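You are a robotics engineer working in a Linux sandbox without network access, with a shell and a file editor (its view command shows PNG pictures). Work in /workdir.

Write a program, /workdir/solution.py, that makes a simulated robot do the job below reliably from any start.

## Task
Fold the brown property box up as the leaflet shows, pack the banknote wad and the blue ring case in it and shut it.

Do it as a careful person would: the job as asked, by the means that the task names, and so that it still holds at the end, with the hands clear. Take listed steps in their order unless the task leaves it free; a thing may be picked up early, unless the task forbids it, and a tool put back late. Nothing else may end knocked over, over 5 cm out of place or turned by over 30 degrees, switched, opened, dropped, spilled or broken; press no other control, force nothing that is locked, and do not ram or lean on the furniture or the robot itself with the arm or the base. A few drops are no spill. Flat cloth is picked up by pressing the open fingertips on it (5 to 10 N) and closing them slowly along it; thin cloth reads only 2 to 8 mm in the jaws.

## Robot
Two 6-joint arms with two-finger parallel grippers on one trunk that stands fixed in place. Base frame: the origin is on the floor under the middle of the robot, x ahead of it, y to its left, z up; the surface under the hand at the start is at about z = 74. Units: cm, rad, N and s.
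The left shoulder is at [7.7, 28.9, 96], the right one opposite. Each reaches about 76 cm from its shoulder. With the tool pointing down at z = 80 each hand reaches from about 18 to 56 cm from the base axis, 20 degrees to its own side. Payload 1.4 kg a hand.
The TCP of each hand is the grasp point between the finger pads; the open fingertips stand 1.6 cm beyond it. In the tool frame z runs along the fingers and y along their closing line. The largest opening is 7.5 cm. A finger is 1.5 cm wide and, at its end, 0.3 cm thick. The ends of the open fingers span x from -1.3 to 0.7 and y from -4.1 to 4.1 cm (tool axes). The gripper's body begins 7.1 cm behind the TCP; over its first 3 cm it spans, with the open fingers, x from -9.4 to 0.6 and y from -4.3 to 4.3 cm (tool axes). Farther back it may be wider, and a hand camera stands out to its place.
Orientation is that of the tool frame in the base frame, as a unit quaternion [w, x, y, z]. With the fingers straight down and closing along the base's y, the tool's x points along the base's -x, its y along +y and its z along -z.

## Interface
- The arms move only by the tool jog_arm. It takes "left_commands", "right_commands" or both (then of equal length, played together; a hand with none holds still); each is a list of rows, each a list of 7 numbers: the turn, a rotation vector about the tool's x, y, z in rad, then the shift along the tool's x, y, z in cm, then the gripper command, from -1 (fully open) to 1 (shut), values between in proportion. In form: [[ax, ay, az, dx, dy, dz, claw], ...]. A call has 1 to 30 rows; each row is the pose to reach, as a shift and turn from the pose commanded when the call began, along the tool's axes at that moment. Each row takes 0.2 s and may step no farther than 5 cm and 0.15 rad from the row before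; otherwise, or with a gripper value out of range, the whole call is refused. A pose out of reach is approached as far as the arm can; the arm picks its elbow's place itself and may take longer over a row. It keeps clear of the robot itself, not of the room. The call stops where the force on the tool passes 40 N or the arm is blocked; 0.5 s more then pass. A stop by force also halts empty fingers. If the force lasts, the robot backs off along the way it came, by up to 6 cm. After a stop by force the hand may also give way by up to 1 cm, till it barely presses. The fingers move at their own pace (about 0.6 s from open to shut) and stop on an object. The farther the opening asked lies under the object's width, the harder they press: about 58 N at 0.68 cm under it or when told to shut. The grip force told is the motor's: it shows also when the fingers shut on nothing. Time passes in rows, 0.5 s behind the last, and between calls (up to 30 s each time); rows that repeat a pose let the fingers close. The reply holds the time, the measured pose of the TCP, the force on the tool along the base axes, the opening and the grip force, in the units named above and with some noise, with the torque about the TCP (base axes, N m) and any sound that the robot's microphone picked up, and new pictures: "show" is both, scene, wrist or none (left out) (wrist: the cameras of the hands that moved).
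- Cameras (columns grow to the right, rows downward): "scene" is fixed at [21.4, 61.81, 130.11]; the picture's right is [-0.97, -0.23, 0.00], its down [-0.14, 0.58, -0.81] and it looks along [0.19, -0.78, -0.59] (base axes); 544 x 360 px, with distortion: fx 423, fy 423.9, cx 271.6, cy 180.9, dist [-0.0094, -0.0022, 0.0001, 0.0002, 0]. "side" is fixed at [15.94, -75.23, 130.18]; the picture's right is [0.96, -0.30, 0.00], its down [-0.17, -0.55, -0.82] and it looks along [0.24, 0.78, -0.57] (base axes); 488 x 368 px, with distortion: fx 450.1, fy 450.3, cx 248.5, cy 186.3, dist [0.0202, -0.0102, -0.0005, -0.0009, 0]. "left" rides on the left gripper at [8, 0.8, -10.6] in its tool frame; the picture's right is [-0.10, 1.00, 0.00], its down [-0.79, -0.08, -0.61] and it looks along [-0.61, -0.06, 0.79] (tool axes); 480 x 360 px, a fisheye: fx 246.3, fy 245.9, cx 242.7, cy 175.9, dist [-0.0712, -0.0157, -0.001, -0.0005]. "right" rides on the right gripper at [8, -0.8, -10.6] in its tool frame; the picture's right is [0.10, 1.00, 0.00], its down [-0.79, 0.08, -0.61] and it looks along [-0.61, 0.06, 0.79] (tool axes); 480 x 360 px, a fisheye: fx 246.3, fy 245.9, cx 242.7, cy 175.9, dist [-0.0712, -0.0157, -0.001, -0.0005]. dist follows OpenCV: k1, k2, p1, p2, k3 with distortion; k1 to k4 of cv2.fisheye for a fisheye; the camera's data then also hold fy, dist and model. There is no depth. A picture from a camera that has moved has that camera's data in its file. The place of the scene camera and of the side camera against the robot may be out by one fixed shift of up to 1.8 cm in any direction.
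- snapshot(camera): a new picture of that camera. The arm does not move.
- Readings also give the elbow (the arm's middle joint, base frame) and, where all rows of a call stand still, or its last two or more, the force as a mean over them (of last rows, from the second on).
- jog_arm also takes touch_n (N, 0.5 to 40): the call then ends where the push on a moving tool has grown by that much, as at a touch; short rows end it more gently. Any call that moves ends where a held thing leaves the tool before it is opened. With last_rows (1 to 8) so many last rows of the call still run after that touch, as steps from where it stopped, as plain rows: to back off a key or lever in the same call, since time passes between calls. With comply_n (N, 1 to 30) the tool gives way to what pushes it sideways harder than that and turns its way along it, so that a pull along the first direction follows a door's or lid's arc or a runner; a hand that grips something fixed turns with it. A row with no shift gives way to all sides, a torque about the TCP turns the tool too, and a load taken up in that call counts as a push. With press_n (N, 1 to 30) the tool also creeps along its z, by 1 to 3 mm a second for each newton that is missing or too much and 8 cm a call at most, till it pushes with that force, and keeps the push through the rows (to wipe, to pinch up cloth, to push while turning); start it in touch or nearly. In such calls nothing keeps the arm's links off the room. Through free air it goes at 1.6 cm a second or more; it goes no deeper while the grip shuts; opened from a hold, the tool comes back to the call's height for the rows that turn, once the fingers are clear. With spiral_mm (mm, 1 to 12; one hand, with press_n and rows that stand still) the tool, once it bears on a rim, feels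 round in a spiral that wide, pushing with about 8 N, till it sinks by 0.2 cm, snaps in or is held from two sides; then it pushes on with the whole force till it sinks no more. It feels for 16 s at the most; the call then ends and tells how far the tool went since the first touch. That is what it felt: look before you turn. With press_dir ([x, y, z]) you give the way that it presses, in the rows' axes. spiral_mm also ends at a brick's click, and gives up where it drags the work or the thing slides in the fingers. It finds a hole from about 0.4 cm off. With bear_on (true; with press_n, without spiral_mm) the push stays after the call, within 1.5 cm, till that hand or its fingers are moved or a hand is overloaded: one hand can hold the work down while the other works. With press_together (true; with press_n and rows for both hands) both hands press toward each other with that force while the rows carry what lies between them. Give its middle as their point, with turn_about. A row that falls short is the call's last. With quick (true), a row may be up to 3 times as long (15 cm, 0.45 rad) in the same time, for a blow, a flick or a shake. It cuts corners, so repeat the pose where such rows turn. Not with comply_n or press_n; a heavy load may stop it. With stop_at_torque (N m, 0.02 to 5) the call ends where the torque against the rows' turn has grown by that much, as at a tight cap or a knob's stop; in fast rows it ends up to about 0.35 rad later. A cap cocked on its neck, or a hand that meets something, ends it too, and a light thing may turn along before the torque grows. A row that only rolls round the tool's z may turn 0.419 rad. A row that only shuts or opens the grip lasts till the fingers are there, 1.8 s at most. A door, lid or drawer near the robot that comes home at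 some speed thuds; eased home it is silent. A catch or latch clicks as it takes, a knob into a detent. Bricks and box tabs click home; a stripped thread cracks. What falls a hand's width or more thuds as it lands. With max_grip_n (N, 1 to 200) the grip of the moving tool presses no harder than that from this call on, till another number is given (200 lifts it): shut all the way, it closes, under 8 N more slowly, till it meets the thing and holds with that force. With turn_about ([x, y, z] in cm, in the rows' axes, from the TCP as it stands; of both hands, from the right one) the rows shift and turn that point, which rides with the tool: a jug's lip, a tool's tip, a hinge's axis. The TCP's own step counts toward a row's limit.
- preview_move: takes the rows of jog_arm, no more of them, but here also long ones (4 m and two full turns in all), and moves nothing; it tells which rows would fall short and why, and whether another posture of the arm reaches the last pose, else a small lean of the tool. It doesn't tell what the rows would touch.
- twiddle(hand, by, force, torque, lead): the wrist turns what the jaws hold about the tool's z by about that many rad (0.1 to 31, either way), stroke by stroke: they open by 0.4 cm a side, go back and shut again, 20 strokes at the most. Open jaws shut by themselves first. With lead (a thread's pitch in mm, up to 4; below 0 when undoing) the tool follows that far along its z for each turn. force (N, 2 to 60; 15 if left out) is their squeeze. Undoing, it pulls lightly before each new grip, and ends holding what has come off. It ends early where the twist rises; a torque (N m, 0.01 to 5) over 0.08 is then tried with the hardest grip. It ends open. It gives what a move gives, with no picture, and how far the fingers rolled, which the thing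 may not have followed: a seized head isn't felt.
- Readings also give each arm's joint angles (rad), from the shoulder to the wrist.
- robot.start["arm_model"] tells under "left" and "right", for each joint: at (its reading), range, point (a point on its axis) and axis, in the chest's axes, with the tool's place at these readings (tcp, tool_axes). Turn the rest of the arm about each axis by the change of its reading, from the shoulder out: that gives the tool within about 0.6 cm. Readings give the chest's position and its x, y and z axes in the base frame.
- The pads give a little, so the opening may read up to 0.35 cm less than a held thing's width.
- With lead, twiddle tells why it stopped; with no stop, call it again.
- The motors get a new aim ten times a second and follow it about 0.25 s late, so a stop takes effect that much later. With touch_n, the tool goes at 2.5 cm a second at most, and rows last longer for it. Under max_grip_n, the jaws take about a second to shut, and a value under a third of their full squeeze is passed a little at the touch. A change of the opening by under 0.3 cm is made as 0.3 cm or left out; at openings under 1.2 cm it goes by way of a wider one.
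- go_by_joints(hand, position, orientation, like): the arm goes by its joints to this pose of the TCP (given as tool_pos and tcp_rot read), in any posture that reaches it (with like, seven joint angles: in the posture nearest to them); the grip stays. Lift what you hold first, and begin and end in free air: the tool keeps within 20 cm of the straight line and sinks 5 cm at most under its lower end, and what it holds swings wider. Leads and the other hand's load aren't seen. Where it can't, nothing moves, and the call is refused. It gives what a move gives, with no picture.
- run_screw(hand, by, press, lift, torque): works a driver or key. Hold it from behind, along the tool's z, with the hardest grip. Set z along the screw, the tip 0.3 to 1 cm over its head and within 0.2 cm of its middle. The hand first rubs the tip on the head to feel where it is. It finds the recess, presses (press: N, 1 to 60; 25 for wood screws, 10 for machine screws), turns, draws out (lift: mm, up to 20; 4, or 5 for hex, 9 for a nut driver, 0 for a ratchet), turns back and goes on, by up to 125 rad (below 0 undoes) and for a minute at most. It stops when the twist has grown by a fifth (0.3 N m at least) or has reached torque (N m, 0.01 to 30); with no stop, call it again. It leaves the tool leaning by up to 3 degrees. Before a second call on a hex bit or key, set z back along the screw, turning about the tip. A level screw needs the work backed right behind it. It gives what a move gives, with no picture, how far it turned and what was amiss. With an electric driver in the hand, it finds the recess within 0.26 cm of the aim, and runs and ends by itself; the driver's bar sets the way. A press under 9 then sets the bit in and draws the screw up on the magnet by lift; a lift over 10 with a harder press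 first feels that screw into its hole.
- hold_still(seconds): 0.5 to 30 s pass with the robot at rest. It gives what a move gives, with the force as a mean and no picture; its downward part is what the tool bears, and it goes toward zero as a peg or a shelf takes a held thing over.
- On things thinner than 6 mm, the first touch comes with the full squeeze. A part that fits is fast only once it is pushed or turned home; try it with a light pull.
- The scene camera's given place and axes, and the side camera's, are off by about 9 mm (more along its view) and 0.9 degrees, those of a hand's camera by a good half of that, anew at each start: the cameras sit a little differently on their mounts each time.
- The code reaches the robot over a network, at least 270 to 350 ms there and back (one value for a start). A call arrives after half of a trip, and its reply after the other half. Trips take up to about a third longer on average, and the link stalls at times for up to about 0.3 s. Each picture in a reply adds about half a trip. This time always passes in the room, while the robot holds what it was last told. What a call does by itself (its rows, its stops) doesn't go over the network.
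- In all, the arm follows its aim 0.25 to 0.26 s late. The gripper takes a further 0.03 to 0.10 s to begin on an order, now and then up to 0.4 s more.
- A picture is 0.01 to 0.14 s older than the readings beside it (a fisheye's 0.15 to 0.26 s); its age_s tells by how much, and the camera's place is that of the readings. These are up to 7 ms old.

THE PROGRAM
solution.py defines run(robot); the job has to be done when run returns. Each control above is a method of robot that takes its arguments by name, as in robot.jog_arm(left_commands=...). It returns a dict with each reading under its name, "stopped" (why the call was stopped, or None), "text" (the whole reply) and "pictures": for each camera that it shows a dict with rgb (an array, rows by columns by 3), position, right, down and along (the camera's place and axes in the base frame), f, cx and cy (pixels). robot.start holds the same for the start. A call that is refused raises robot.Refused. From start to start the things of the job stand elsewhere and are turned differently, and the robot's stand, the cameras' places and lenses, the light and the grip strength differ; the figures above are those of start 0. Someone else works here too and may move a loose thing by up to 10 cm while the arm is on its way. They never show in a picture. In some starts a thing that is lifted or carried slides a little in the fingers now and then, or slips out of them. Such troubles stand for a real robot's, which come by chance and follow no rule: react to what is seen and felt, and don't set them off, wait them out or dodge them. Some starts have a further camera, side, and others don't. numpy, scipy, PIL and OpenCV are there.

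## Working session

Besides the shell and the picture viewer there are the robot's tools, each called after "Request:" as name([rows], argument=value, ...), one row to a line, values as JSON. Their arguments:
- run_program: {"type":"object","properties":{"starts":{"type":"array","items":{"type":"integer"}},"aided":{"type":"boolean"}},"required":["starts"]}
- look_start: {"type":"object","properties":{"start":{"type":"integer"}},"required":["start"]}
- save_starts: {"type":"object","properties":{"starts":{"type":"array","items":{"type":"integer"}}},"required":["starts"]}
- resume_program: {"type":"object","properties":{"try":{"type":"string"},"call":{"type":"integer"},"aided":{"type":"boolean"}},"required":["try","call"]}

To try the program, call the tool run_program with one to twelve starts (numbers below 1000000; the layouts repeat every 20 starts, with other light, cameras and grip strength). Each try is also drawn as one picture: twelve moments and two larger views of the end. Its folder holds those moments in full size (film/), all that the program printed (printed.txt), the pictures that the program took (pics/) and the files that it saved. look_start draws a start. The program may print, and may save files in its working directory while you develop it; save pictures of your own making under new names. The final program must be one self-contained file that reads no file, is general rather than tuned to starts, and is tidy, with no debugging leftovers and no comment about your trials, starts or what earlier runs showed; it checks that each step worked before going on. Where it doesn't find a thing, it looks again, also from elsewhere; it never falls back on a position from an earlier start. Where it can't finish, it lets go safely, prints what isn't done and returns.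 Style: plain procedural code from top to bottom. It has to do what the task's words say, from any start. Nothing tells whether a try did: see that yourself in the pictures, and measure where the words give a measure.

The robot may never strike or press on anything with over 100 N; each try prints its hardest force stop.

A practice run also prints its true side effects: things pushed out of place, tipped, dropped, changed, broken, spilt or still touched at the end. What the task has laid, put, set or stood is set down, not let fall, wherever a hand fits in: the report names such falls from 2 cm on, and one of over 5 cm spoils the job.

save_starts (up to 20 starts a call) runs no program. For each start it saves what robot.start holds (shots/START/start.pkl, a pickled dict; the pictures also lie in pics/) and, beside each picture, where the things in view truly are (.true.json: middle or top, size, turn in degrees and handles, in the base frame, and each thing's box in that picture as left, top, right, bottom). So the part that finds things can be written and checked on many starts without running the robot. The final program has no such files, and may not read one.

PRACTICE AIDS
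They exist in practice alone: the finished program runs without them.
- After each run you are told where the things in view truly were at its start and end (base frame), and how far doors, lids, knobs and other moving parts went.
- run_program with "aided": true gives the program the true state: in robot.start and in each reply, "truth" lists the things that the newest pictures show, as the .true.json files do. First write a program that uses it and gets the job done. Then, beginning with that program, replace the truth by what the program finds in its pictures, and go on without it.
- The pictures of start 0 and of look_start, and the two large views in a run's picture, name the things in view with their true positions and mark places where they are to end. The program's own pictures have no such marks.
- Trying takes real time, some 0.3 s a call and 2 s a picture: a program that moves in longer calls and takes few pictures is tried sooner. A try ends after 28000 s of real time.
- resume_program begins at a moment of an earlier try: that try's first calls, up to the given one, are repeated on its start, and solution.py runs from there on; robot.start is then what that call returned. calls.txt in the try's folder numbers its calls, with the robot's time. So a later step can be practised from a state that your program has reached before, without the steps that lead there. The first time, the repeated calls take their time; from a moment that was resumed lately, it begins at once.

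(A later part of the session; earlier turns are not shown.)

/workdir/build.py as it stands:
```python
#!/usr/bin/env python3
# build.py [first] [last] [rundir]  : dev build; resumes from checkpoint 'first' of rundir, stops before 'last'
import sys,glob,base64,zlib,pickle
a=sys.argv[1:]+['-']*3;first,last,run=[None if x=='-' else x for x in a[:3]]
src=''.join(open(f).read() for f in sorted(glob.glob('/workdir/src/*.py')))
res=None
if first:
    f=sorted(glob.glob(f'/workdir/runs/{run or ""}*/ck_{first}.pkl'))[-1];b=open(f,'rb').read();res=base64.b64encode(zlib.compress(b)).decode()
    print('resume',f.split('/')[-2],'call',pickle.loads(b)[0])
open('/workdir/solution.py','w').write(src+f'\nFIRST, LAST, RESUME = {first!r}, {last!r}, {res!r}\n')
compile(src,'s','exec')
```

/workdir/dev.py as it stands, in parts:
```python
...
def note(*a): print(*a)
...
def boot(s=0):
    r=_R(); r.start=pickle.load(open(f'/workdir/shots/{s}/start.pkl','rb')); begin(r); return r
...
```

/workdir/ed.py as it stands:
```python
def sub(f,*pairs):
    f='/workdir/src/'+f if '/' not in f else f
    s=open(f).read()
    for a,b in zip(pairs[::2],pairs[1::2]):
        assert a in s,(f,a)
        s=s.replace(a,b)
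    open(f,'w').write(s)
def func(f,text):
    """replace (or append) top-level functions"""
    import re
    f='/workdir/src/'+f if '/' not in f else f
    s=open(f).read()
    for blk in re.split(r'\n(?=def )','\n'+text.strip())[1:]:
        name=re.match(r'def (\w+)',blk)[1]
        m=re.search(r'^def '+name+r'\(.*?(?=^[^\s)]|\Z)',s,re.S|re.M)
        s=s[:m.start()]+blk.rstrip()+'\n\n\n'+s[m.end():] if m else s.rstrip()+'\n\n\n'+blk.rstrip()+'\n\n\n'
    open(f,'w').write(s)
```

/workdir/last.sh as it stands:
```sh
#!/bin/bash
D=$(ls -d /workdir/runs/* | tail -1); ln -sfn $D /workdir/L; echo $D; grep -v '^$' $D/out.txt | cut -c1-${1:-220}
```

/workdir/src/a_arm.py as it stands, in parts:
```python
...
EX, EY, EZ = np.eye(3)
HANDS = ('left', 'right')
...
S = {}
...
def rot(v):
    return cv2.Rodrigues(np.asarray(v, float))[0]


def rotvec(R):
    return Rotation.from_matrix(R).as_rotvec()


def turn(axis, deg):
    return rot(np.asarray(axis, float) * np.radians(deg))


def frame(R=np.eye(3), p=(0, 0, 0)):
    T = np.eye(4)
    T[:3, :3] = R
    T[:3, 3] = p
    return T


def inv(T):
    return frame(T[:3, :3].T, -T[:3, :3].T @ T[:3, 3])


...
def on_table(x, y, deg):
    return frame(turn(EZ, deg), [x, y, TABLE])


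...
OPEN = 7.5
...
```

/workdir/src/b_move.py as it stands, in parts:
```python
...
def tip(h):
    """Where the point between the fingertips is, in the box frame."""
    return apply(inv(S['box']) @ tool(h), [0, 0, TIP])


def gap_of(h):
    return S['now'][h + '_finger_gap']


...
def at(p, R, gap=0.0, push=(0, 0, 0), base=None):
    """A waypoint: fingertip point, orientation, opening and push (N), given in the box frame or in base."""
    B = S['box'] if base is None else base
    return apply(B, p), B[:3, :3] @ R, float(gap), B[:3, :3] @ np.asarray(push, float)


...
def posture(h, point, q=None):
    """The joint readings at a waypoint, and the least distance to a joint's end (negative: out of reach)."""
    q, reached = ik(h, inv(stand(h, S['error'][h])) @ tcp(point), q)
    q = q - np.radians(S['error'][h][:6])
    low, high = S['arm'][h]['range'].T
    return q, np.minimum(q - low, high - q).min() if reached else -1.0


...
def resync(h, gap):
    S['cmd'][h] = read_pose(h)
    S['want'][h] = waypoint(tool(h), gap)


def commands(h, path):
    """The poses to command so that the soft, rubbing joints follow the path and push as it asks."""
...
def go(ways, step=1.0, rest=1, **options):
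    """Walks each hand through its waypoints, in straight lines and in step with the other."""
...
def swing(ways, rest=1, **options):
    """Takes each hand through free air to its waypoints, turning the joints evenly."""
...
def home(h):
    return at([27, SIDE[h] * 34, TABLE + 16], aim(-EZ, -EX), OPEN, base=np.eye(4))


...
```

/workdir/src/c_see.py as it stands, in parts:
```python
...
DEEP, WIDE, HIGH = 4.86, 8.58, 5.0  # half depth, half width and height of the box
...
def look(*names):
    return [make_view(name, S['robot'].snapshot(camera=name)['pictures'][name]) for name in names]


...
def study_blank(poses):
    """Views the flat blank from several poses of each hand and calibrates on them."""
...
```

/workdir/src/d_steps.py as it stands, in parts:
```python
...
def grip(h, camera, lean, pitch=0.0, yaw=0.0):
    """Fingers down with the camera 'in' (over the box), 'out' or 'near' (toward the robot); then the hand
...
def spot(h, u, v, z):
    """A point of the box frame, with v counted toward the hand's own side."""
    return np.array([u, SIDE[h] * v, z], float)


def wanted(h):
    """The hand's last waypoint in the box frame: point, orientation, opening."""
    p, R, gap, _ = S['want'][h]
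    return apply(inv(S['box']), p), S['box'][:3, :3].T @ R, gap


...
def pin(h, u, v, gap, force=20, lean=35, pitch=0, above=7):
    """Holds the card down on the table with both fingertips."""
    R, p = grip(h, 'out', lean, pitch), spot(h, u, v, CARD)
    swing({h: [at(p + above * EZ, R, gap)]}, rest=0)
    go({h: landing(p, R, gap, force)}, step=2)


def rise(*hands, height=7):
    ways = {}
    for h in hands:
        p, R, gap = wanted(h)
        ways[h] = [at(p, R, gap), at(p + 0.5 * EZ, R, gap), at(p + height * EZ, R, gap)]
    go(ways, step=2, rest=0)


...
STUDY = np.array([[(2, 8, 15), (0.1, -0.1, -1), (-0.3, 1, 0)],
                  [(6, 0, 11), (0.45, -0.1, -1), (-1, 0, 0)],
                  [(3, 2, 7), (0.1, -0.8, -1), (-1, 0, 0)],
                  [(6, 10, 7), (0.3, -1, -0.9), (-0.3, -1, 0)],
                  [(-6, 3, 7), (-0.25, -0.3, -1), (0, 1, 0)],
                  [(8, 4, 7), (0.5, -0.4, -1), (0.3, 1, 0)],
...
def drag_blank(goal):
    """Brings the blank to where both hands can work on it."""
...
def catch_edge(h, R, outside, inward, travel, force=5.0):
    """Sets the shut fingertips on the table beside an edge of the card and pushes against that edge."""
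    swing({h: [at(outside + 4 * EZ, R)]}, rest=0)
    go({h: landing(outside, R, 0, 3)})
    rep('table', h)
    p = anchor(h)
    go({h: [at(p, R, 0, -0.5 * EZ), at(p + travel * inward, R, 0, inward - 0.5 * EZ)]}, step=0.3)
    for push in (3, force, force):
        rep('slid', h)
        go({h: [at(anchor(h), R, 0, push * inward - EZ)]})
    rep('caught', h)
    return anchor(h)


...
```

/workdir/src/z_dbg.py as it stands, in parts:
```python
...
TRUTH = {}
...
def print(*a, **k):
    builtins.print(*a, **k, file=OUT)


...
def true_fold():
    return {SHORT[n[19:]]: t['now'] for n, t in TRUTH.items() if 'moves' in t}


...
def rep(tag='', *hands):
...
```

View /workdir/start0/pics/000_scene.png

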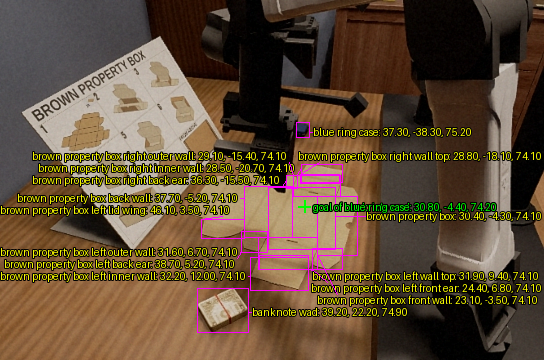

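View /workdir/start0/pics/000_side.png

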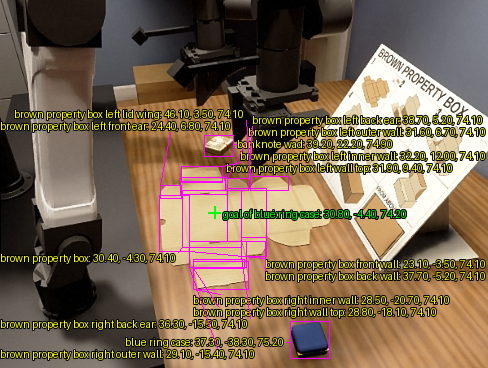

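View /workdir/v/leaf.png

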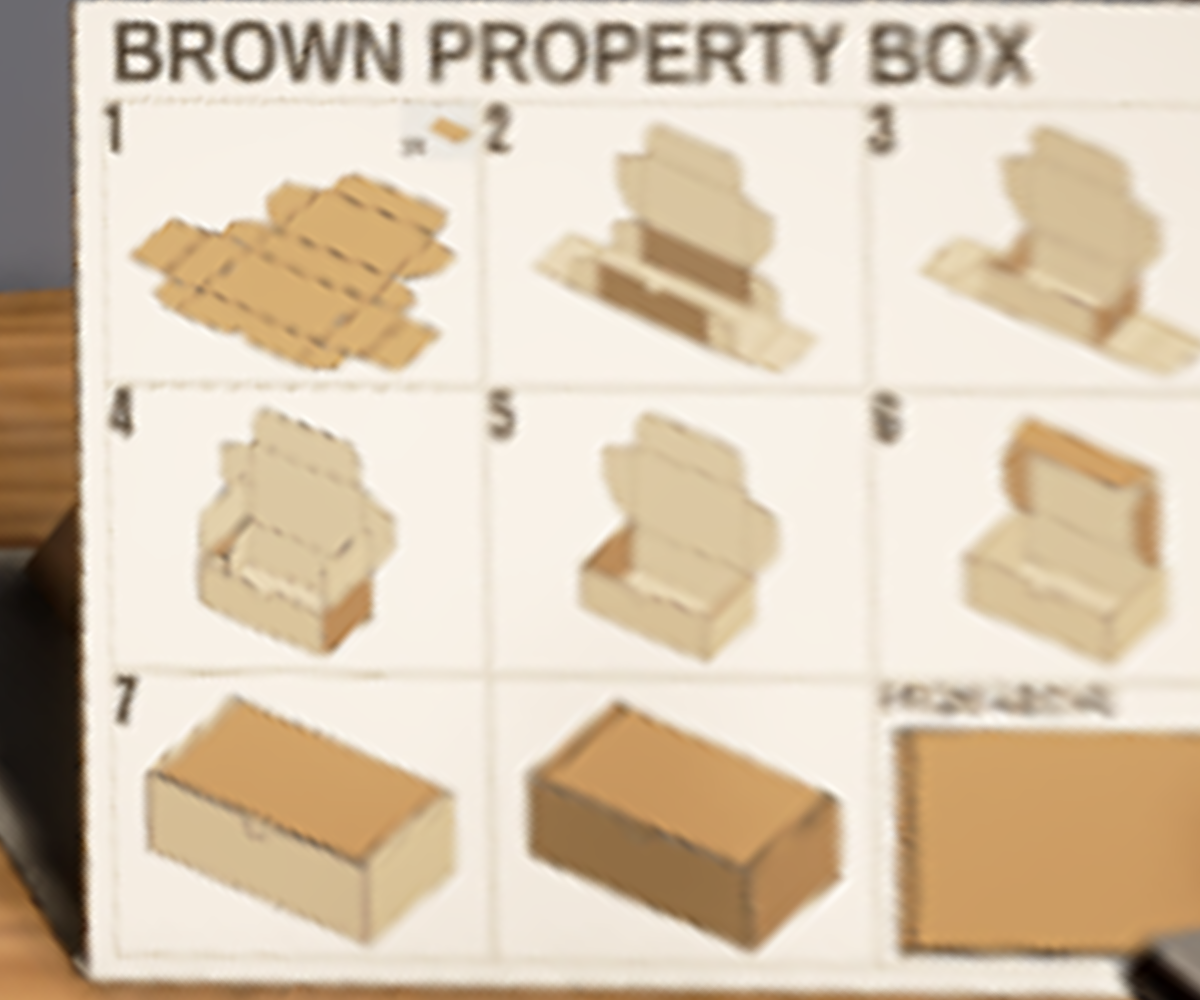

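```bash
cd /workdir && cat old/e6.py; grep -v '^$' runs/017_start13/out.txt | tail -42 | cut -c1-200
```

```text
def tip(h):
    return apply(read_pose(h), [0, 0, TIP])


def anchor(h):
    w = S['want'][h]
    S['want'][h] = (tip(h),) + w[1:]
    return tip(h)


def ang(*ks):
    a = {SHORT[n[19:]]: t['now'] for n, t in truth().items() if 'moves' in t}
    return np.array([a.get(k, np.nan) for k in ks])


def main(robot):
    B = true_box(); RB = B[:3, :3]
    W = lambda *p: apply(B, p)
    U, V = RB[:, 0], RB[:, 1]
    RL = RB @ aim([0.1, -0.4, -1], [-1, 0, 0])
    go(left=[(W(-2.5, 3, 6), RL, 0), (W(-2.5, 3, 0.3), RL, 0), (W(-2.5, 3, 0.1), RL, 0, -22 * EZ - 3 * V)], step=2); rep('down')
    h = 'right'
    rng = np.random.default_rng(0)
    H = lambda: round(float(np.radians(ang('rO', 'rT', 'rI')) @ [10.2, 5.2, 4.7]), 2)
    for name, tilt, gap, xd in [('outer', -15, 0, [-1, 0, 0]), ('outer', -5, 0, [-1, 0, 0]), ('outer', 5, 0, [-1, 0, 0]), ('outer', 20, 0, [-1, 0, 0]), ('outer', 45, 0, [-1, 0, 0]), ('outer', 58, 0, [-1, 0, 0]),
                                ('pad', 58, 2, [-1, 0, 0]), ('pad', 40, 3, [-1, 0, 0]), ('pad', 25, 7.5, [-1, 0, 0]), ('pad', 15, 7.5, [-1, 0, 0]), ('pad', 8, 7.5, [-1, 0, 0]), ('xedge', -5, 0, [-0.3, 1, 0])]:
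        for k in range(6):
            F = [4, 8][k % 2]; n = [1, 3, 6][k // 2]
            B = true_box()
            t = np.radians(tilt)
            R = RB @ aim([0, np.sin(t), -np.cos(t)], xd)
            off = R[:, 1] * gap / 2
            edge = W(-2.5, -18.8, 0) + off
            out = edge - 1.0 * V * (1 + (name == 'xedge'))
            go(right=[(out + 3 * EZ, R, gap)], step=3)
            go(right=[(out + 0.6 * EZ, R, gap), (out + 0.2 * EZ, R, gap, -4 * EZ)], step=1)
            p0 = anchor(h)
            go(right=[(p0, R, gap, -0.5 * EZ), (p0 + 0.8 * V, R, gap, 1 * V - 0.5 * EZ)], step=0.3)
            tr = []
            for f in (3, F, F):
                p = anchor(h); tr.append(RB.T @ (p - p0))
                go(right=[(p, R, gap, f * V - 1.0 * EZ)])
            p = anchor(h); tr.append(RB.T @ (p - p0))
            h0 = H()
            go(right=[(p + 1.2 * EZ + 0.1 * V, R, gap, F * (V - 0.12 * EZ))], step=1.25 / n)
            h1 = H(); p1 = RB.T @ (tip(h) - p)
            S['now'] = robot.hold_still(seconds=3)
            print(name, tilt, 'F', F, 'n', n, 'H', h0, h1, H(), 'at', RB.T @ (p - edge), 'dv', np.array(tr)[:, 1], 'dz', np.array(tr)[:, 2], 'lift', p1, 'box', truth()['brown property box']['centre'][1])
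            go(right=[(out + 2 * EZ - V, R, gap)], step=3)
            if abs(H()) > 0.03:
                go(right=[(edge + 1 * V + 2 * EZ, R, gap), (edge + 1 * V + 0.2 * EZ, R, gap, -4 * EZ), (edge + 1 * V + 2 * EZ, R, gap)], step=1)
[52] study right [3. 2. 7.] True
[54] study right [ 6. 10.  7.] True
[56] study right [-6.  3.  7.] True
[58] study right [8. 4. 7.] True
[60] study right [ 0. 15.  7.] True
[60] calibrate 28 0.77 [32.79  0.27 -2.74] tips [-0.79 -0.72  0.93 -0.84 -1.02 -1.25  0.93 -0.18] 
 [ 0.01  0.08  0.19  4.38 -0.61 -1.12  0.29 -0.42 -0.    1.6  -0.49 -0.57] [ 0.07 -0.17 -0.13  0.27  0.03  0.37] 
 [ 0.3   1.08 -0.14 -1.05  1.81 -1.75 -0.2  -1.37  0.11 -0.86 -0.12 -0.2 ] [-0.39  0.63 -0.12  0.19 -0.07 -0.2 ]
[60] after study t=131 box [33.1, 0.8, 74.1] y-3 t0 
[60] == before back
[63] pinned t=143 box [33.1, 0.8, 74.1] y-3 t0  | r tip [-3.51 -3.05  0.39] err [ 0.24 -0.05  0.1 ] gap 7.49
[65] table t=150 box [33.1, 0.8, 74.1] y-3 t0  | l tip [10.6   9.65  0.23] err [ 0.1  -0.05  0.15] gap 0.0
[66] slid t=151 box [33.1, 0.8, 74.1] y-3 t0  | l tip [10.3   9.63  0.28] err [ 0.1  -0.01  0.06] gap 0.0
[67] slid t=153 box [33.1, 0.8, 74.1] y-3 t0  | l tip [10.36  9.57  0.3 ] err [ 0.06 -0.06  0.02] gap 0.0
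[68] slid t=154 box [33.1, 0.8, 74.1] y-3 t0  | l tip [9.93 9.54 0.26] err [-0.44 -0.03 -0.04] gap 0.0
[69] caught t=155 box [33.1, 0.8, 74.1] y-3 t0  | l tip [9.96 9.39 0.33] err [ 0.04 -0.15  0.07] gap 0.0
[70] a 10 t=157 box [33.1, 0.8, 74.1] y-3 t0  | l tip [7.95 9.17 0.59] err [-1.93 -0.22 -0.63] gap 0.0
[71] a 20 t=159 box [33.1, 0.8, 74.1] y-3 t0  | l tip [6.75 9.18 0.59] err [-2.91 -0.21 -1.49] gap 0.0
[72] a 30 t=161 box [33.1, 0.8, 74.1] y-3 t0  | l tip [6.04 9.35 0.51] err [-3.24 -0.04 -2.37] gap 0.0
[73] a 45 t=162 box [33.1, 0.8, 74.1] y-3 t0  | l tip [4.89 9.72 0.53] err [-3.58  0.33 -3.41] gap 0.0
[74] a 60 t=164 box [33.1, 0.8, 74.1] y-3 t0  | l tip [ 4.21 10.    1.31] err [-3.2   0.6  -3.44] gap 0.0
[75] a 75 t=166 box [33.1, 0.8, 74.1] y-3 t0  | l tip [ 3.32 10.24  1.76] err [-2.86  0.85 -3.5 ] gap 0.0
[76] a 88 t=168 box [33.1, 0.8, 74.1] y-3 t0  | l tip [ 2.73 10.42  2.14] err [-2.3   1.03 -3.29] gap 0.0
[81] free t=172 box [33.1, 0.8, 74.1] y-3 t0 
Traceback (most recent call last):
  File "solution.py", line 902, in run
    stage()
    ~~~~~^^
  File "solution.py", line 819, in <lambda>
    STAGES = [('find', find_blank), ('study0', lambda: study_blank(STUDY[:3])), ('drag', lambda: drag_blank(on_table(33, 0, 0))), ('study', lambda: study_blank(STUDY)), ('back', lambda: raise_back('le
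                                                                                                                                                                                          ~~~~~~~~~~^^^^
  File "solution.py", line 758, in raise_back
    rise(o, 4)
    ~~~~^^^^^^
  File "solution.py", line 689, in rise
    p, R, gap = wanted(h)
                ~~~~~~^^^
  File "solution.py", line 669, in wanted
    p, R, gap, _ = S['want'][h]
                   ~~~~~~~~~^^^
KeyError: 4
[81] cpu 6.25
```

```bash
cd /workdir && grep -v '^$' runs/011_start11/out.txt | sed 's/ dv .* lift/ lift/; s/ box .*//' | cut -c1-110 | awk 'NR<=20 || NR%2==0' | head -60; python3 - <<'E'
from dev import *
boot(0)
print(np.degrees(S['arm']['left']['range']).T); print(S['arm']['left']['point']); print(S['arm']['left']['axis'])
E
```

```text
[1] down t=5.6
      l tip [-2.99  2.93  0.61] err [-0.49 -0.07  0.51] F [-0.7  3.2 26.7] gap 0.0
outer -15 F 4 n 1 H 0.0 1.11 1.11 at [ 0.16 -0.15  0.04] lift [0.04 0.12 1.18]
outer -15 F 8 n 1 H 0.01 0.95 0.95 at [ 0.19 -0.02  0.02] lift [0.02 0.09 1.02]
outer -15 F 4 n 3 H 0.0 1.02 1.02 at [ 0.14 -0.14  0.02] lift [0.02 0.08 1.09]
outer -15 F 8 n 3 H 0.0 1.15 1.15 at [ 0.08 -0.03  0.01] lift [0.03 0.15 1.22]
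outer -15 F 4 n 6 H 0.0 1.02 1.02 at [ 0.09 -0.16  0.04] lift [-0.    0.11  1.08]
outer -15 F 8 n 6 H 0.0 0.96 0.96 at [ 0.15 -0.05  0.02] lift [0.03 0.15 1.04]
outer -5 F 4 n 1 H -0.0 1.03 1.1 at [ 0.09 -0.16 -0.03] lift [0.04 0.1  1.09]
outer -5 F 8 n 1 H 0.01 0.96 0.96 at [ 0.04 -0.06 -0.03] lift [0.02 0.1  1.03]
outer -5 F 4 n 3 H 0.0 1.03 1.03 at [ 0.04 -0.19 -0.03] lift [0.05 0.1  1.11]
outer -5 F 8 n 3 H 0.0 1.09 1.09 at [ 0.05 -0.06 -0.03] lift [0.04 0.13 1.14]
outer -5 F 4 n 6 H -0.01 1.02 1.02 at [ 0.06 -0.17 -0.02] lift [0.02 0.09 1.12]
outer -5 F 8 n 6 H 0.01 1.08 1.08 at [ 0.04 -0.09 -0.02] lift [0.05 0.14 1.13]
outer 5 F 4 n 1 H 0.0 0.0 0.0 at [ 0.07 -0.18 -0.02] lift [-0.18  1.62  1.07]
outer 5 F 8 n 1 H 0.0 0.14 0.14 at [ 0.06  0.05 -0.04] lift [-0.23  3.16  1.27]
outer 5 F 4 n 3 H 0.0 0.0 0.0 at [-0.03 -0.54 -0.08] lift [0.08 1.6  1.21]
outer 5 F 8 n 3 H 0.0 0.1 0.1 at [ 0.02  0.   -0.05] lift [-0.12  3.25  1.31]
outer 5 F 4 n 6 H 0.04 1.0 1.0 at [-0.02 -0.5  -0.06] lift [0.   0.41 1.06]
outer 5 F 8 n 6 H 0.02 1.05 1.05 at [ 0.06 -0.01 -0.07] lift [0.01 0.12 1.12]
outer 20 F 8 n 1 H 0.0 0.17 0.17 at [ 0.09  0.   -0.01] lift [-0.57  2.8   1.77]
outer 20 F 8 n 3 H 0.0 0.0 0.0 at [-0.45  5.92  1.53] lift [0.18 2.98 2.  ]
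outer 20 F 8 n 6 H 0.0 0.04 0.04 at [ 0.24 -0.06 -0.02] lift [-0.66  3.1   1.78]
outer 45 F 8 n 1 H 0.0 0.0 0.0 at [0.28 2.29 0.96] lift [-0.9   2.47  2.29]
outer 45 F 8 n 3 H 0.0 0.0 0.0 at [-0.79  4.79  2.08] lift [-0.62  2.16  2.19]
outer 45 F 8 n 6 H 0.0 0.0 0.0 at [-0.1   2.49  0.91] lift [-0.7   2.35  2.16]
outer 58 F 8 n 1 H 0.0 0.0 0.0 at [-0.5   3.65  1.56] lift [-0.58  1.89  2.3 ]
outer 58 F 8 n 3 H 0.0 0.0 0.0 at [-0.32  3.75  1.68] lift [-0.64  1.87  2.02]
outer 58 F 8 n 6 H 0.0 1.05 1.05 at [ 0.18  0.16 -0.03] lift [0.   0.13 1.09]
pad 58 F 8 n 1 H 0.0 0.0 0.0 at [-0.11  3.58  1.9 ] lift [-0.56  1.86  2.27]
pad 58 F 8 n 3 H 0.0 1.15 1.15 at [0.59 0.11 0.21] lift [0.02 0.14 1.22]
pad 58 F 8 n 6 H 0.0 1.03 1.03 at [0.65 0.03 0.12] lift [-0.02  0.15  1.08]
pad 40 F 8 n 1 H 0.0 0.0 0.0 at [0.51 2.31 1.  ] lift [-0.41  2.43  2.26]
pad 40 F 8 n 3 H 0.0 0.0 0.0 at [-0.66  4.88  2.42] lift [-0.23  2.34  2.43]
pad 40 F 8 n 6 H 0.0 0.0 0.0 at [-0.52  4.86  2.26] lift [-0.36  2.28  2.28]
pad 25 F 8 n 1 H 0.0 0.0 0.0 at [-0.16  5.45  1.96] lift [0.06 2.74 2.22]
pad 25 F 8 n 3 H 0.0 0.0 0.0 at [0.01 5.41 2.03] lift [0.15 2.77 2.17]
pad 25 F 8 n 6 H 0.0 0.0 0.0 at [-0.36  5.39  1.98] lift [0.11 2.7  2.08]
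pad 15 F 8 n 1 H 0.03 0.2 0.2 at [0.1  0.13 0.1 ] lift [-0.13  2.65  1.57]
pad 15 F 8 n 3 H 0.0 0.1 0.1 at [0.16 0.15 0.03] lift [-0.04  2.58  1.72]
pad 15 F 8 n 6 H 0.02 0.06 0.06 at [0.11 0.19 0.09] lift [0.05 2.88 1.61]
pad 8 F 8 n 1 H -0.0 0.04 0.04 at [0.13 0.22 0.05] lift [0.05 2.3  1.49]
pad 8 F 8 n 3 H 0.0 1.07 1.07 at [0.09 0.2  0.01] lift [0.07 0.12 1.19]
pad 8 F 8 n 6 H 0.0 1.06 1.06 at [0.12 0.21 0.01] lift [0.05 0.08 1.11]
xedge -5 F 8 n 1 H 0.0 1.09 1.09 at [-0.33 -0.5   0.01] lift [-0.    0.11  1.15]
xedge -5 F 8 n 3 H 0.0 1.1 1.1 at [-0.11 -0.5   0.04] lift [-0.01  0.1   1.14]
xedge -5 F 8 n 6 H 0.0 0.0 0.0 at [-0.73  3.91  0.35] lift [0.47 3.03 1.64]
[[-148.  -88.    2.  -88.    2. -118.]
 [ 173.  118.  175.   88.  178.  118.]]
[[  5.98  30.    91.91]
 [  7.66  28.91  96.  ]
 [ 14.93  24.21 120.94]
 [ 36.07  10.56 119.22]
 [ 39.39   8.41 111.83]
 [ 36.1   10.58 108.29]]
[[ 0.    0.   -1.  ]
 [ 0.54  0.84  0.  ]
 [ 0.54  0.84  0.  ]
 [ 0.54  0.84  0.  ]
 [ 0.84 -0.54  0.  ]
 [-0.01 -0.01  1.  ]]
```

```bash
cd /workdir && cat > src/y_exp.py <<'E'
def exp_wing():
    h, o = 'left', 'right'
    swing({h: [home(h)]})
    pin(o, 0, 3, OPEN)
    for lean, pitch, force in [(-10, 0, 4), (-10, 10, 4), (-10, 25, 4), (-20, 25, 4), (-20, 0, 4)]:
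        R = grip(h, 'near', lean, pitch)
        note('trial', lean, pitch, force, posture(h, at(spot(h, 15.5, 13, 0), R)))
        p = catch_edge(h, R, spot(h, 15.5, 13, 0), spot(h, 0, -1, 0), 0.7, force)
        push = spot(h, 0, -force, -0.12 * force)
        go({h: [at(p + spot(h, 0, -0.1, 1.2), R, 0, push)]}, step=0.4)
        rep('lift', h)
        go({h: [at(p + spot(h, 0, -0.2, 2.4), R, 0, push)]}, step=0.4)
        rep('lift2', h)
        if pitch == 0: look('scene')
        go({h: [at(spot(h, 15.5, 14, 3), R)]})
        rep('free')
        go({h: [at(spot(h, 15.5, 14, 7), R), at(spot(h, 15.5, 8.5, 7), R), at(spot(h, 15.5, 8.5, 2), R), at(spot(h, 15.5, 11, 0.3), R, 0, -4 * EZ)]}, step=2)
        rise(h)
        rep('flattened')


STAGES = [('find', find_blank), ('study0', lambda: study_blank(STUDY[:3])), ('drag', lambda: drag_blank(on_table(33, 0, 0))), ('study', lambda: study_blank(STUDY)), ('back', exp_wing), ('front', None)]
E
python3 - <<'E'
from ed import *
sub('d_steps.py',"""        rep('slid', h)
""","","""    rep('table', h)
""","")
E
./build.py back front 017
```

```text
resume 017_start13 call 60
```

Request:
resume_program(try="017_start13", call=60, aided=true)

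```text
start 13: the program ran to its end; ended at 242 s after 58 calls; force stops 0; side effects: property box is still touched; picture: runs/018_start13/film.png
truly, at the start (base frame, cm): brown property box middle [31.1, -2.1, 74.1], turned -105.0 degrees; banknote wad middle [44.8, 27.8, 74.9], turned 92.0 degrees; brown property box inside top [31.5, -2.2, 74.2], turned -105.0 degrees; blue ring case middle [43.9, -28.7, 75.2], turned 85.0 degrees; brown property box right back ear middle [35.4, -14.0, 74.1], turned to 0.0 degrees (shut 90.0, open 0.0); brown property box right lid wing middle [42.9, -15.1, 74.1], turned to 0.0 degrees (shut 90.0, open 0.0); brown property box right inner wall middle [26.9, -18.0, 74.1], turned to -0.0 degrees (shut 90.0, open 0.0); brown property box right wall top middle [27.6, -15.5, 74.1], turned to -0.0 degrees (shut 90.0, open 0.0); brown property box right outer wall middle [28.3, -12.8, 74.1], turned to -0.0 degrees (shut 90.0, open 0.0); brown property box left front ear middle [26.8, 9.8, 74.1], turned to -0.0 degrees (shut 90.0, open 0.0); brown property box left outer wall middle [33.9, 8.7, 74.1], turned to -0.0 degrees (shut 90.0, open 0.0); brown property box left wall top middle [34.6, 11.3, 74.1], turned to -0.0 degrees (shut 90.0, open 0.0); brown property box back wall middle [38.2, -3.9, 74.1], turned to -0.0 degrees (shut 90.0, open 0.0); brown property box lid middle [45.2, -5.8, 74.1], turned to -0.0 degrees (shut 90.0, open 0.0); brown property box front wall middle [24.0, -0.2, 74.1], turned to 0.0 degrees (shut 90.0, open 0.0); brown property box left inner wall middle [35.3, 13.9, 74.1], turned to -0.0 degrees (shut 90.0, open 0.0)
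truly, at the end (base frame, cm): brown property box middle [33.1, 0.8, 74.1], turned -93.0 degrees; banknote wad middle [44.8, 27.8, 74.9], turned 92.0 degrees; brown property box inside top [33.5, 0.8, 74.2], turned -93.0 degrees; blue ring case middle [43.9, -28.7, 75.2], turned 85.0 degrees; brown property box left lid wing middle [48.3, 9.5, 74.8], turned to 20.7 degrees (shut 90.0, open 0.0); brown property box right outer wall middle [32.6, -10.3, 74.1], turned to 0.0 degrees (shut 90.0, open 0.0); brown property box back wall middle [40.5, 0.5, 74.1], turned to 0.1 degrees (shut 90.0, open 0.0); brown property box front wall middle [25.8, 1.2, 74.1], turned to 0.0 degrees (shut 90.0, open 0.0); brown property box left back ear middle [40.8, 10.9, 74.1], turned to 0.0 degrees (shut 90.0, open 0.0); brown property box right back ear middle [39.8, -9.9, 74.1], turned to 0.0 degrees (shut 90.0, open 0.0); brown property box right front ear middle [25.5, -9.2, 74.1], turned to 0.0 degrees (shut 90.0, open 0.0); brown property box right wall top middle [32.5, -13.0, 74.1], turned to 0.1 degrees (shut 90.0, open 0.0); brown property box right inner wall middle [32.3, -15.7, 74.1], turned to -0.0 degrees (shut 90.0, open 0.0); brown property box lid middle [47.7, 0.1, 74.1], turned to 0.0 degrees (shut 90.0, open 0.0); brown property box left wall top middle [33.8, 14.6, 74.1], turned to 0.1 degrees (shut 90.0, open 0.0); brown property box left outer wall middle [33.7, 11.9, 74.1], turned to 0.0 degrees (shut 90.0, open 0.0)
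truly, parts that move: brown property box right back ear turns from 90 (shut) to 0 (open) degrees: 0 at the start, 0 to 0 on the way, 0 at the end; brown property box right lid wing turns from 90 (shut) to 0 (open) degrees: 0 at the start, 0 to 0 on the way, 0 at the end; brown property box right inner wall turns from 90 (shut) to 0 (open) degrees: -0 at the start, -0 to -0 on the way, -0 at the end; brown property box right wall top turns from 90 (shut) to 0 (open) degrees: -0 at the start, -0 to 0.1 on the way, 0.1 at the end; brown property box right outer wall turns from 90 (shut) to 0 (open) degrees: -0 at the start, -0 to -0 on the way, 0 at the end; brown property box left front ear turns from 90 (shut) to 0 (open) degrees: -0 at the start, -0 to -0 on the way, 0 at the end; brown property box left outer wall turns from 90 (shut) to 0 (open) degrees: -0 at the start, -0 to -0 on the way, 0 at the end; brown property box left wall top turns from 90 (shut) to 0 (open) degrees: -0 at the start, -0 to 0.1 on the way, 0.1 at the end
```

```bash
cd /workdir && ./last.sh
```

```text
/workdir/runs/018_start13
[60] == before back
[63] trial -10 0 4 (array([0.42, 1.15, 0.93, 1.04, 1.74, 0.4 ]), np.float64(0.49376564887077223))
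[69] caught t=153 box [33.1, 0.8, 74.1] y-3 t0  | l tip [15.64 12.03  0.01] err [ 0.03 -0.01 -0.01] gap 0.0
[70] lift t=155 box [33.1, 0.8, 74.1] y-3 t0 LW=6 | l tip [15.71 12.06  0.67] err [ 0.07  0.13 -0.54] gap 0.0
[71] lift2 t=157 box [33.1, 0.8, 74.1] y-3 t0  | l tip [15.36  9.8   2.05] err [-0.28 -2.03 -0.36] gap 0.0
[73] free t=159 box [33.1, 0.8, 74.1] y-3 t0 
[75] flattened t=164 box [33.1, 0.8, 74.1] y-3 t0 
[75] trial -10 10 4 (array([0.45, 0.96, 1.3 , 0.71, 1.8 , 0.39]), np.float64(0.8271208897275192))
[81] caught t=174 box [33.1, 0.8, 74.1] y-3 t0 LW=1 | l tip [15.64 12.02  0.2 ] err [ 0. -0.  0.] gap 0.0
[82] lift t=176 box [33.1, 0.8, 74.1] y-3 t0 LW=1 | l tip [15.43 10.08  1.2 ] err [-0.21 -1.84 -0.21] gap 0.0
[83] lift2 t=178 box [33.1, 0.8, 74.1] y-3 t0 LW=1 | l tip [15.94  9.51  2.3 ] err [ 0.3  -2.31 -0.3 ] gap 0.0
[84] free t=180 box [33.1, 0.8, 74.1] y-3 t0 LW=1
[86] flattened t=185 box [33.1, 0.8, 74.1] y-3 t0 
[86] trial -10 25 4 (array([0.49, 0.76, 1.71, 0.25, 1.9 , 0.37]), np.float64(1.2036365973275678))
[92] caught t=195 box [33.1, 0.8, 74.1] y-3 t0  | l tip [15.23 12.02  0.16] err [-0. -0. -0.] gap 0.0
[93] lift t=197 box [33.1, 0.8, 74.1] y-3 t0 LW=11 | l tip [15.26 11.91  1.1 ] err [ 0.03 -0.01 -0.26] gap 0.0
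[94] lift2 t=198 box [33.1, 0.8, 74.1] y-3 t0 LW=2 | l tip [15.12  9.75  2.53] err [-0.11 -2.07 -0.03] gap 0.0
[95] free t=200 box [33.1, 0.8, 74.1] y-3 t0 LW=2
[97] flattened t=206 box [33.1, 0.8, 74.1] y-3 t0 LW=2
[97] trial -20 25 4 (array([0.55, 0.84, 1.6 , 0.38, 2.07, 0.39]), np.float64(1.0369724171426156))
[103] caught t=215 box [33.1, 0.8, 74.1] y-3 t0 LW=2 | l tip [15.5  12.27  0.26] err [ 0.02 -0.01  0.  ] gap 0.0
[104] lift t=217 box [33.1, 0.8, 74.1] y-3 t0 LW=13 | l tip [15.52 12.02  1.22] err [ 0.02 -0.15 -0.24] gap 0.0
[105] lift2 t=219 box [33.1, 0.8, 74.1] y-3 t0 LW=30 | l tip [15.53 11.49  2.37] err [ 0.03 -0.58 -0.29] gap 0.0
[106] free t=220 box [33.1, 0.8, 74.1] y-3 t0 LW=10
[108] flattened t=226 box [33.1, 0.8, 74.1] y-3 t0 LW=7
[108] trial -20 0 4 (array([0.48, 1.29, 0.69, 1.23, 1.89, 0.47]), np.float64(0.3054826271245872))
[114] caught t=236 box [33.1, 0.8, 74.1] y-3 t0 LW=7 | l tip [15.6  12.42  0.07] err [0. 0. 0.] gap 0.0
[115] lift t=238 box [33.1, 0.8, 74.1] y-3 t0 LW=25 | l tip [15.72 12.09  1.46] err [ 0.12 -0.23  0.18] gap 0.0
[116] lift2 t=240 box [33.1, 0.8, 74.1] y-3 t0 LW=46 | l tip [15.85 11.26  2.62] err [ 0.25 -0.96  0.15] gap 0.0
[118] free t=242 box [33.1, 0.8, 74.1] y-3 t0 LW=21
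Traceback (most recent call last):
  File "solution.py", line 905, in run
    stage()
    ~~~~~^^
  File "solution.py", line 817, in exp_wing
    go({h: [at(spot(h, 15.5, 14, 7), R), at(spot(h, 15.5, 8.5, 7), R), at(spot(h, 15.5, 8.5, 2), R), at(spot(h, 15.5, 11, 0.3), R, 0, -4 * EZ)]}, step=2)
    ~~^^^^^^^^^^^^^^^^^^^^^^^^^^^^^^^^^^^^^^^^^^^^^^^^^^^^^^^^^^^^^^^^^^^^^^^^^^^^^^^^^^^^^^^^^^^^^^^^^^^^^^^^^^^^^^^^^^^^^^^^^^^^^^^^^^^^^^^^^^^^^^^^^^^
  File "solution.py", line 294, in go
    return play({h: paths[h] + [here[h]] * rest for h in ways}, **options)
  File "solution.py", line 255, in play
    plans = {h: commands(h, path) for h, path in paths.items()}
                ~~~~~~~~^^^^^^^^^
  File "solution.py", line 245, in commands
    raise Failed(f'the {h} hand cannot reach {np.round(point[0])}')
<run_path>.Failed: the left hand cannot reach [49. 10. 81.]
[118] cpu 1.04
```

```bash
cd /workdir && python3 - <<'E'
from ed import *
func('y_exp.py','''
def exp_wing():
    h, o = 'left', 'right'
    swing({h: [home(h)]})
    pin(o, 0, 3, OPEN, 25)
    for lean, pitch, force in [(-10, 0, 4), (-10, 0, 8), (-3, 0, 4), (-3, 0, 8), (3, 0, 4), (3, 0, 8), (-3, 20, 4), (-3, 20, 8), (-10, 20, 8), (-18, 20, 8)]:
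        R = grip(h, 'near', lean, pitch)
        p = catch_edge(h, R, spot(h, 15.5, 13, 0), spot(h, 0, -1, 0), 0.7, force)
        out = []
        w0 = true_fold().get('left wing', np.nan)
        for z in (0.15, 0.3, 0.5, 0.7, 0.9):
            go({h: [at(p + spot(h, 0, -z * z / 8.4, z), R, 0, spot(h, 0, -force, z - z / 4.2 * force))]}, step=0.4)
            d = tip(h) - p
            out.append([d[1], d[2], 4.2 * np.sin(np.radians(true_fold().get('left wing', np.nan) - w0))])
        note(lean, pitch, force, w0, p, *np.array(out).T, TRUTH['brown property box']['centre'][:2])
        go({h: [at(p + 0.2 * EZ, R, 0, spot(h, 0, -3, 0)), at(p + 0.2 * EZ, R), at(spot(h, 15.5, 13, 0.6), R)]})
''')
sub('d_steps.py',"push * inward - EZ","push * inward - 2 * EZ")
E
./build.py back front 017
```

```text
resume 017_start13 call 60
```

Request:
resume_program(try="017_start13", call=60, aided=true)

```text
start 13: the program ran to its end; ended at 245 s after 69 calls; force stops 1, the hardest at 40 N; side effects: property box is still touched; picture: runs/019_start13/film.png
truly, at the start (base frame, cm): brown property box middle [31.1, -2.1, 74.1], turned -105.0 degrees; banknote wad middle [44.8, 27.8, 74.9], turned 92.0 degrees; brown property box inside top [31.5, -2.2, 74.2], turned -105.0 degrees; blue ring case middle [43.9, -28.7, 75.2], turned 85.0 degrees; brown property box right back ear middle [35.4, -14.0, 74.1], turned to 0.0 degrees (shut 90.0, open 0.0); brown property box right lid wing middle [42.9, -15.1, 74.1], turned to 0.0 degrees (shut 90.0, open 0.0); brown property box right inner wall middle [26.9, -18.0, 74.1], turned to -0.0 degrees (shut 90.0, open 0.0); brown property box right wall top middle [27.6, -15.5, 74.1], turned to -0.0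 degrees (shut 90.0, open 0.0); brown property box right outer wall middle [28.3, -12.8, 74.1], turned to -0.0 degrees (shut 90.0, open 0.0); brown property box left front ear middle [26.8, 9.8, 74.1], turned to -0.0 degrees (shut 90.0, open 0.0); brown property box left outer wall middle [33.9, 8.7, 74.1], turned to -0.0 degrees (shut 90.0, open 0.0); brown property box left wall top middle [34.6, 11.3, 74.1], turned to -0.0 degrees (shut 90.0, open 0.0); brown property box back wall middle [38.2, -3.9, 74.1], turned to -0.0 degrees (shut 90.0, open 0.0); brown property box lid middle [45.2, -5.8, 74.1], turned to -0.0 degrees (shut 90.0, open 0.0); brown property box front wall middle [24.0, -0.2, 74.1], turned to 0.0 degrees (shut 90.0, open 0.0); brown property box left inner wall middle [35.3, 13.9, 74.1], turned to -0.0 degrees (shut 90.0, open 0.0)
truly, at the end (base frame, cm): brown property box middle [33.3, -1.1, 74.1], turned -114.0 degrees; banknote wad middle [44.8, 27.8, 74.9], turned 92.0 degrees; brown property box inside top [33.7, -1.2, 74.2], turned -114.0 degrees; blue ring case middle [43.9, -28.7, 75.2], turned 85.0 degrees; brown property box left lid wing middle [50.6, 1.8, 74.1], turned to 0.0 degrees (shut 90.0, open 0.0); brown property box left back ear middle [44.0, 5.6, 74.1], turned to 0.0 degrees (shut 90.0, open 0.0); brown property box back wall middle [40.0, -4.0, 74.1], turned to -0.0 degrees (shut 90.0, open 0.0); brown property box front wall middle [26.6, 1.8, 74.1], turned to 0.0 degrees (shut 90.0, open 0.0); brown property box right outer wall middle [28.9, -11.3, 74.1], turned to -0.0 degrees (shut 90.0, open 0.0); brown property box lid middle [46.7, -6.9, 74.1], turned to -0.0 degrees (shut 90.0, open 0.0); brown property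 box right back ear middle [35.7, -13.5, 74.1], turned to 0.0 degrees (shut 90.0, open 0.0); brown property box right front ear middle [22.5, -7.8, 74.1], turned to 0.0 degrees (shut 90.0, open 0.0); brown property box right wall top middle [27.8, -13.8, 74.1], turned to 0.1 degrees (shut 90.0, open 0.0); brown property box left outer wall middle [37.7, 9.1, 74.1], turned to -0.0 degrees (shut 90.0, open 0.0); brown property box left wall top middle [38.8, 11.6, 74.1], turned to 0.1 degrees (shut 90.0, open 0.0); brown property box tuck flap middle [53.0, -9.7, 74.1], turned to 0.0 degrees (shut 90.0, open 0.0)
truly, parts that move: brown property box right back ear turns from 90 (shut) to 0 (open) degrees: 0 at the start, 0 to 0 on the way, 0 at the end; brown property box right lid wing turns from 90 (shut) to 0 (open) degrees: 0 at the start, 0 to 0 on the way, 0 at the end; brown property box right inner wall turns from 90 (shut) to 0 (open) degrees: -0 at the start, -0 to -0 on the way, -0 at the end; brown property box right wall top turns from 90 (shut) to 0 (open) degrees: -0 at the start, -0 to 0.1 on the way, 0.1 at the end; brown property box right outer wall turns from 90 (shut) to 0 (open) degrees: -0 at the start, -0 to -0 on the way, -0 at the end; brown property box left front ear turns from 90 (shut) to 0 (open) degrees: -0 at the start, -0 to -0 on the way, 0 at the end; brown property box left outer wall turns from 90 (shut) to 0 (open) degrees: -0 at the start, -0 to -0 on the way, -0 at the end; brown property box left wall top turns from 90 (shut) to 0 (open) degrees: -0 at the start, -0 to 0.1 on the way, 0.1 at the end
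```

```bash
cd /workdir && ./last.sh
```

```text
/workdir/runs/019_start13
[60] == before back
[69] caught t=153 box [33.1, 0.8, 74.1] y-3 t0  | l tip [15.5  12.13 -0.  ] err [ 0.02 -0.01 -0.01] gap 0.0
[74] -10 0 4 -0.0 [15.5  12.13 -0.  ] [-0.01 -0.01 -0.03 -0.03 -0.02] [0.31 0.3  0.39 0.49 0.49] [0.26 0.25 0.26 0.36 0.37] [33.1, 0.8]
[81] caught t=171 box [33.1, 0.8, 74.1] y-3 t0 LW=1 | l tip [15.65 12.1  -0.03] err [-0.03 -0.08 -0.  ] gap 0.0
[86] -10 0 8 0.6 [15.65 12.1  -0.03] [-0.   -0.06 -0.09 -0.09 -0.1 ] [0.07 0.07 0.15 0.16 0.26] [ 0.   -0.01 -0.01  0.01  0.1 ] [33.2, 0.7]
[93] caught t=189 box [33.2, 0.7, 74.1] y-3 t0  | l tip [15.53 11.79 -0.02] err [-0.05  0.02  0.01] gap 0.0
[98] -3 0 4 0.4 [15.53 11.79 -0.02] [ 0.01 -0.04 -0.05 -0.03 -0.05] [0.02 0.11 0.16 0.26 0.47] [0.   0.   0.04 0.21 0.37] [33.2, 0.7]
[105] caught t=207 box [33.2, 0.7, 74.1] y-3 t0 LW=1 | l tip [15.67 11.82 -0.03] err [0. 0. 0.] gap 0.0
[106] >> ['stopped in row 2 (right hand): the force on the tool passed its limit at 40 N (the readings are from after the stop); the commanded pose is now the measured one']
[110] -3 0 8 1.0 [15.67 11.82 -0.03] [ 0.31 -5.44 -5.42 -5.53 -5.59] [0.51 0.44 0.55 0.98 1.31] [-0.06 -0.06 -0.06 -0.06 -0.06] [33.3, 0.8]
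[117] caught t=226 box [33.0, -0.6, 74.1] y-16 t0  | l tip [16.65  6.95  0.02] err [ 0.23 -2.44  0.08] gap 0.0
[122] 3 0 4 0.0 [16.65  6.95  0.02] [-3.19 -3.26 -3.36 -3.36 -3.31] [1.45 1.85 1.92 1.92 1.93] [0. 0. 0. 0. 0.] [33.0, -0.8]
ine 901, in run
    stage()
    ~~~~~^^
  File "solution.py", line 807, in exp_wing
    p = catch_edge(h, R, spot(h, 15.5, 13, 0), spot(h, 0, -1, 0), 0.7, force)
  File "solution.py", line 735, in catch_edge
    go({h: [at(anchor(h), R, 0, push * inward - 2 * EZ)]})
    ~~^^^^^^^^^^^^^^^^^^^^^^^^^^^^^^^^^^^^^^^^^^^^^^^^^^^^
  File "solution.py", line 294, in go
    return play({h: paths[h] + [here[h]] * rest for h in ways}, **options)
  File "solution.py", line 265, in play
    S['now'] = S['robot'].jog_arm(**options)
               ~~~~~~~~~~~~~~~~~~^^^^^^^^^^^
  File "solution.py", line 863, in call
    r = getattr(self.robot, name)(**k)
           ~~~~~~~~~~~~^^
Refused: row 1 steps farther than a row can; nothing moved
[128] cpu 0.99
```

```bash
cd /workdir && grep -n "go_by_joints" -r old src | head -3; python3 - <<'E'
from ed import *
func('b_move.py','''
def split_rows(plans):
    """Puts rows in between wherever one would be longer than the robot allows."""
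    rows = {h: [] for h in plans}
    here = dict(S['cmd'])
    for row in zip(*plans.values()):
        moves = [inv(here[h]) @ order[0] for h, order in zip(plans, row)]
        parts = 1 + int(max(max(np.linalg.norm(D[:3, 3]) / 4.8, np.linalg.norm(rotvec(D[:3, :3])) / 0.14) for D in moves))
        for h, order, D in zip(plans, row, moves):
            rows[h] += [(here[h] @ frame(rot(s * rotvec(D[:3, :3])), s * D[:3, 3]),) + order[1:]
                        for s in np.arange(1, parts + 1) / parts]
            here[h] = order[0]
    return rows


def play(paths, **options):
    """Moves the hands along paths of equal length. False if the motion was cut short."""
    plans = split_rows({h: commands(h, path) for h, path in paths.items()})
    for first in range(0, len(next(iter(plans.values()))), 30):
        for h, plan in plans.items():
            moves = [(inv(S['cmd'][h]) @ T, gap) for T, gap, _, _ in plan[first:first + 30]]
            options[h + '_commands'] = [np.r_[rotvec(D[:3, :3]), D[:3, 3], np.clip(1 - 2 * gap / OPEN, -1, 1)].tolist()
                                        for D, gap in moves]
        S['now'] = S['robot'].jog_arm(**options)
        S['heard'] += S['now']['text']
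        for h, plan in plans.items():
            S['cmd'][h], _, S['way'][h], S['torque'][h] = plan[first:first + 30][-1]
            S['want'][h] = paths[h][-1]
        if S['now']['stopped'] or 'out of reach' in S['now']['text']:
            for h in HANDS:
                resync(h, gap_of(h))
            S['adrift'] = set(HANDS)
            return False
    return True
''')
func('y_exp.py','''
def exp_wing():
    h, o = 'left', 'right'
    swing({h: [home(h)]})
    pin(o, -1, 1, OPEN, 18)
    for lean, pitch, force, top in [(-3, 35, 3.5, 6), (-10, 35, 3.5, 6), (3, 35, 3.5, 6), (-3, 20, 3.5, 6), (-3, 45, 3.5, 6), (-3, 35, 2.5, 6), (-3, 35, 5, 6), (-3, 35, 4, 90)]:
        R = grip(h, 'near', lean, pitch)
        p = catch_edge(h, R, spot(h, 21.2, 8.4, 0), spot(h, 0, -1, 0), 0.8, force)
        out = []
        crease = np.array([DEEP, p[1], p[2]])
        for a in [a for a in (2, 4, 6, 12, 20, 30, 45, 60, 75, 90) if a <= top]:
            go({h: [at(crease + turn(-EY, a) @ (p - crease), R, 0, spot(h, 0, -force, 0))]}, step=0.5)
            f = true_fold()
            out.append([tip(h)[1] - p[1], tip(h)[2] - p[2], f.get('back', np.nan), f.get('lid', np.nan)])
        note(lean, pitch, force, p, *np.array(out).T, TRUTH['brown property box']['centre'][:2])
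        if top < 20:
            go({h: [at(p + 0.2 * EZ, R, 0, spot(h, 0, -2, 0)), at(p + 0.2 * EZ, R), at(spot(h, 21.2, 8.4, 0.8), R)]})
    look('scene', 'side')
    p, R, _ = wanted(h)
    go({h: [at(p, R), at(p + spot(h, 0, 3, 1), R)]})
    rep('free')
''')
sub('d_steps.py',"    rep('caught', h)\n","")
E
./build.py back front 017
```

```text
resume 017_start13 call 60
```

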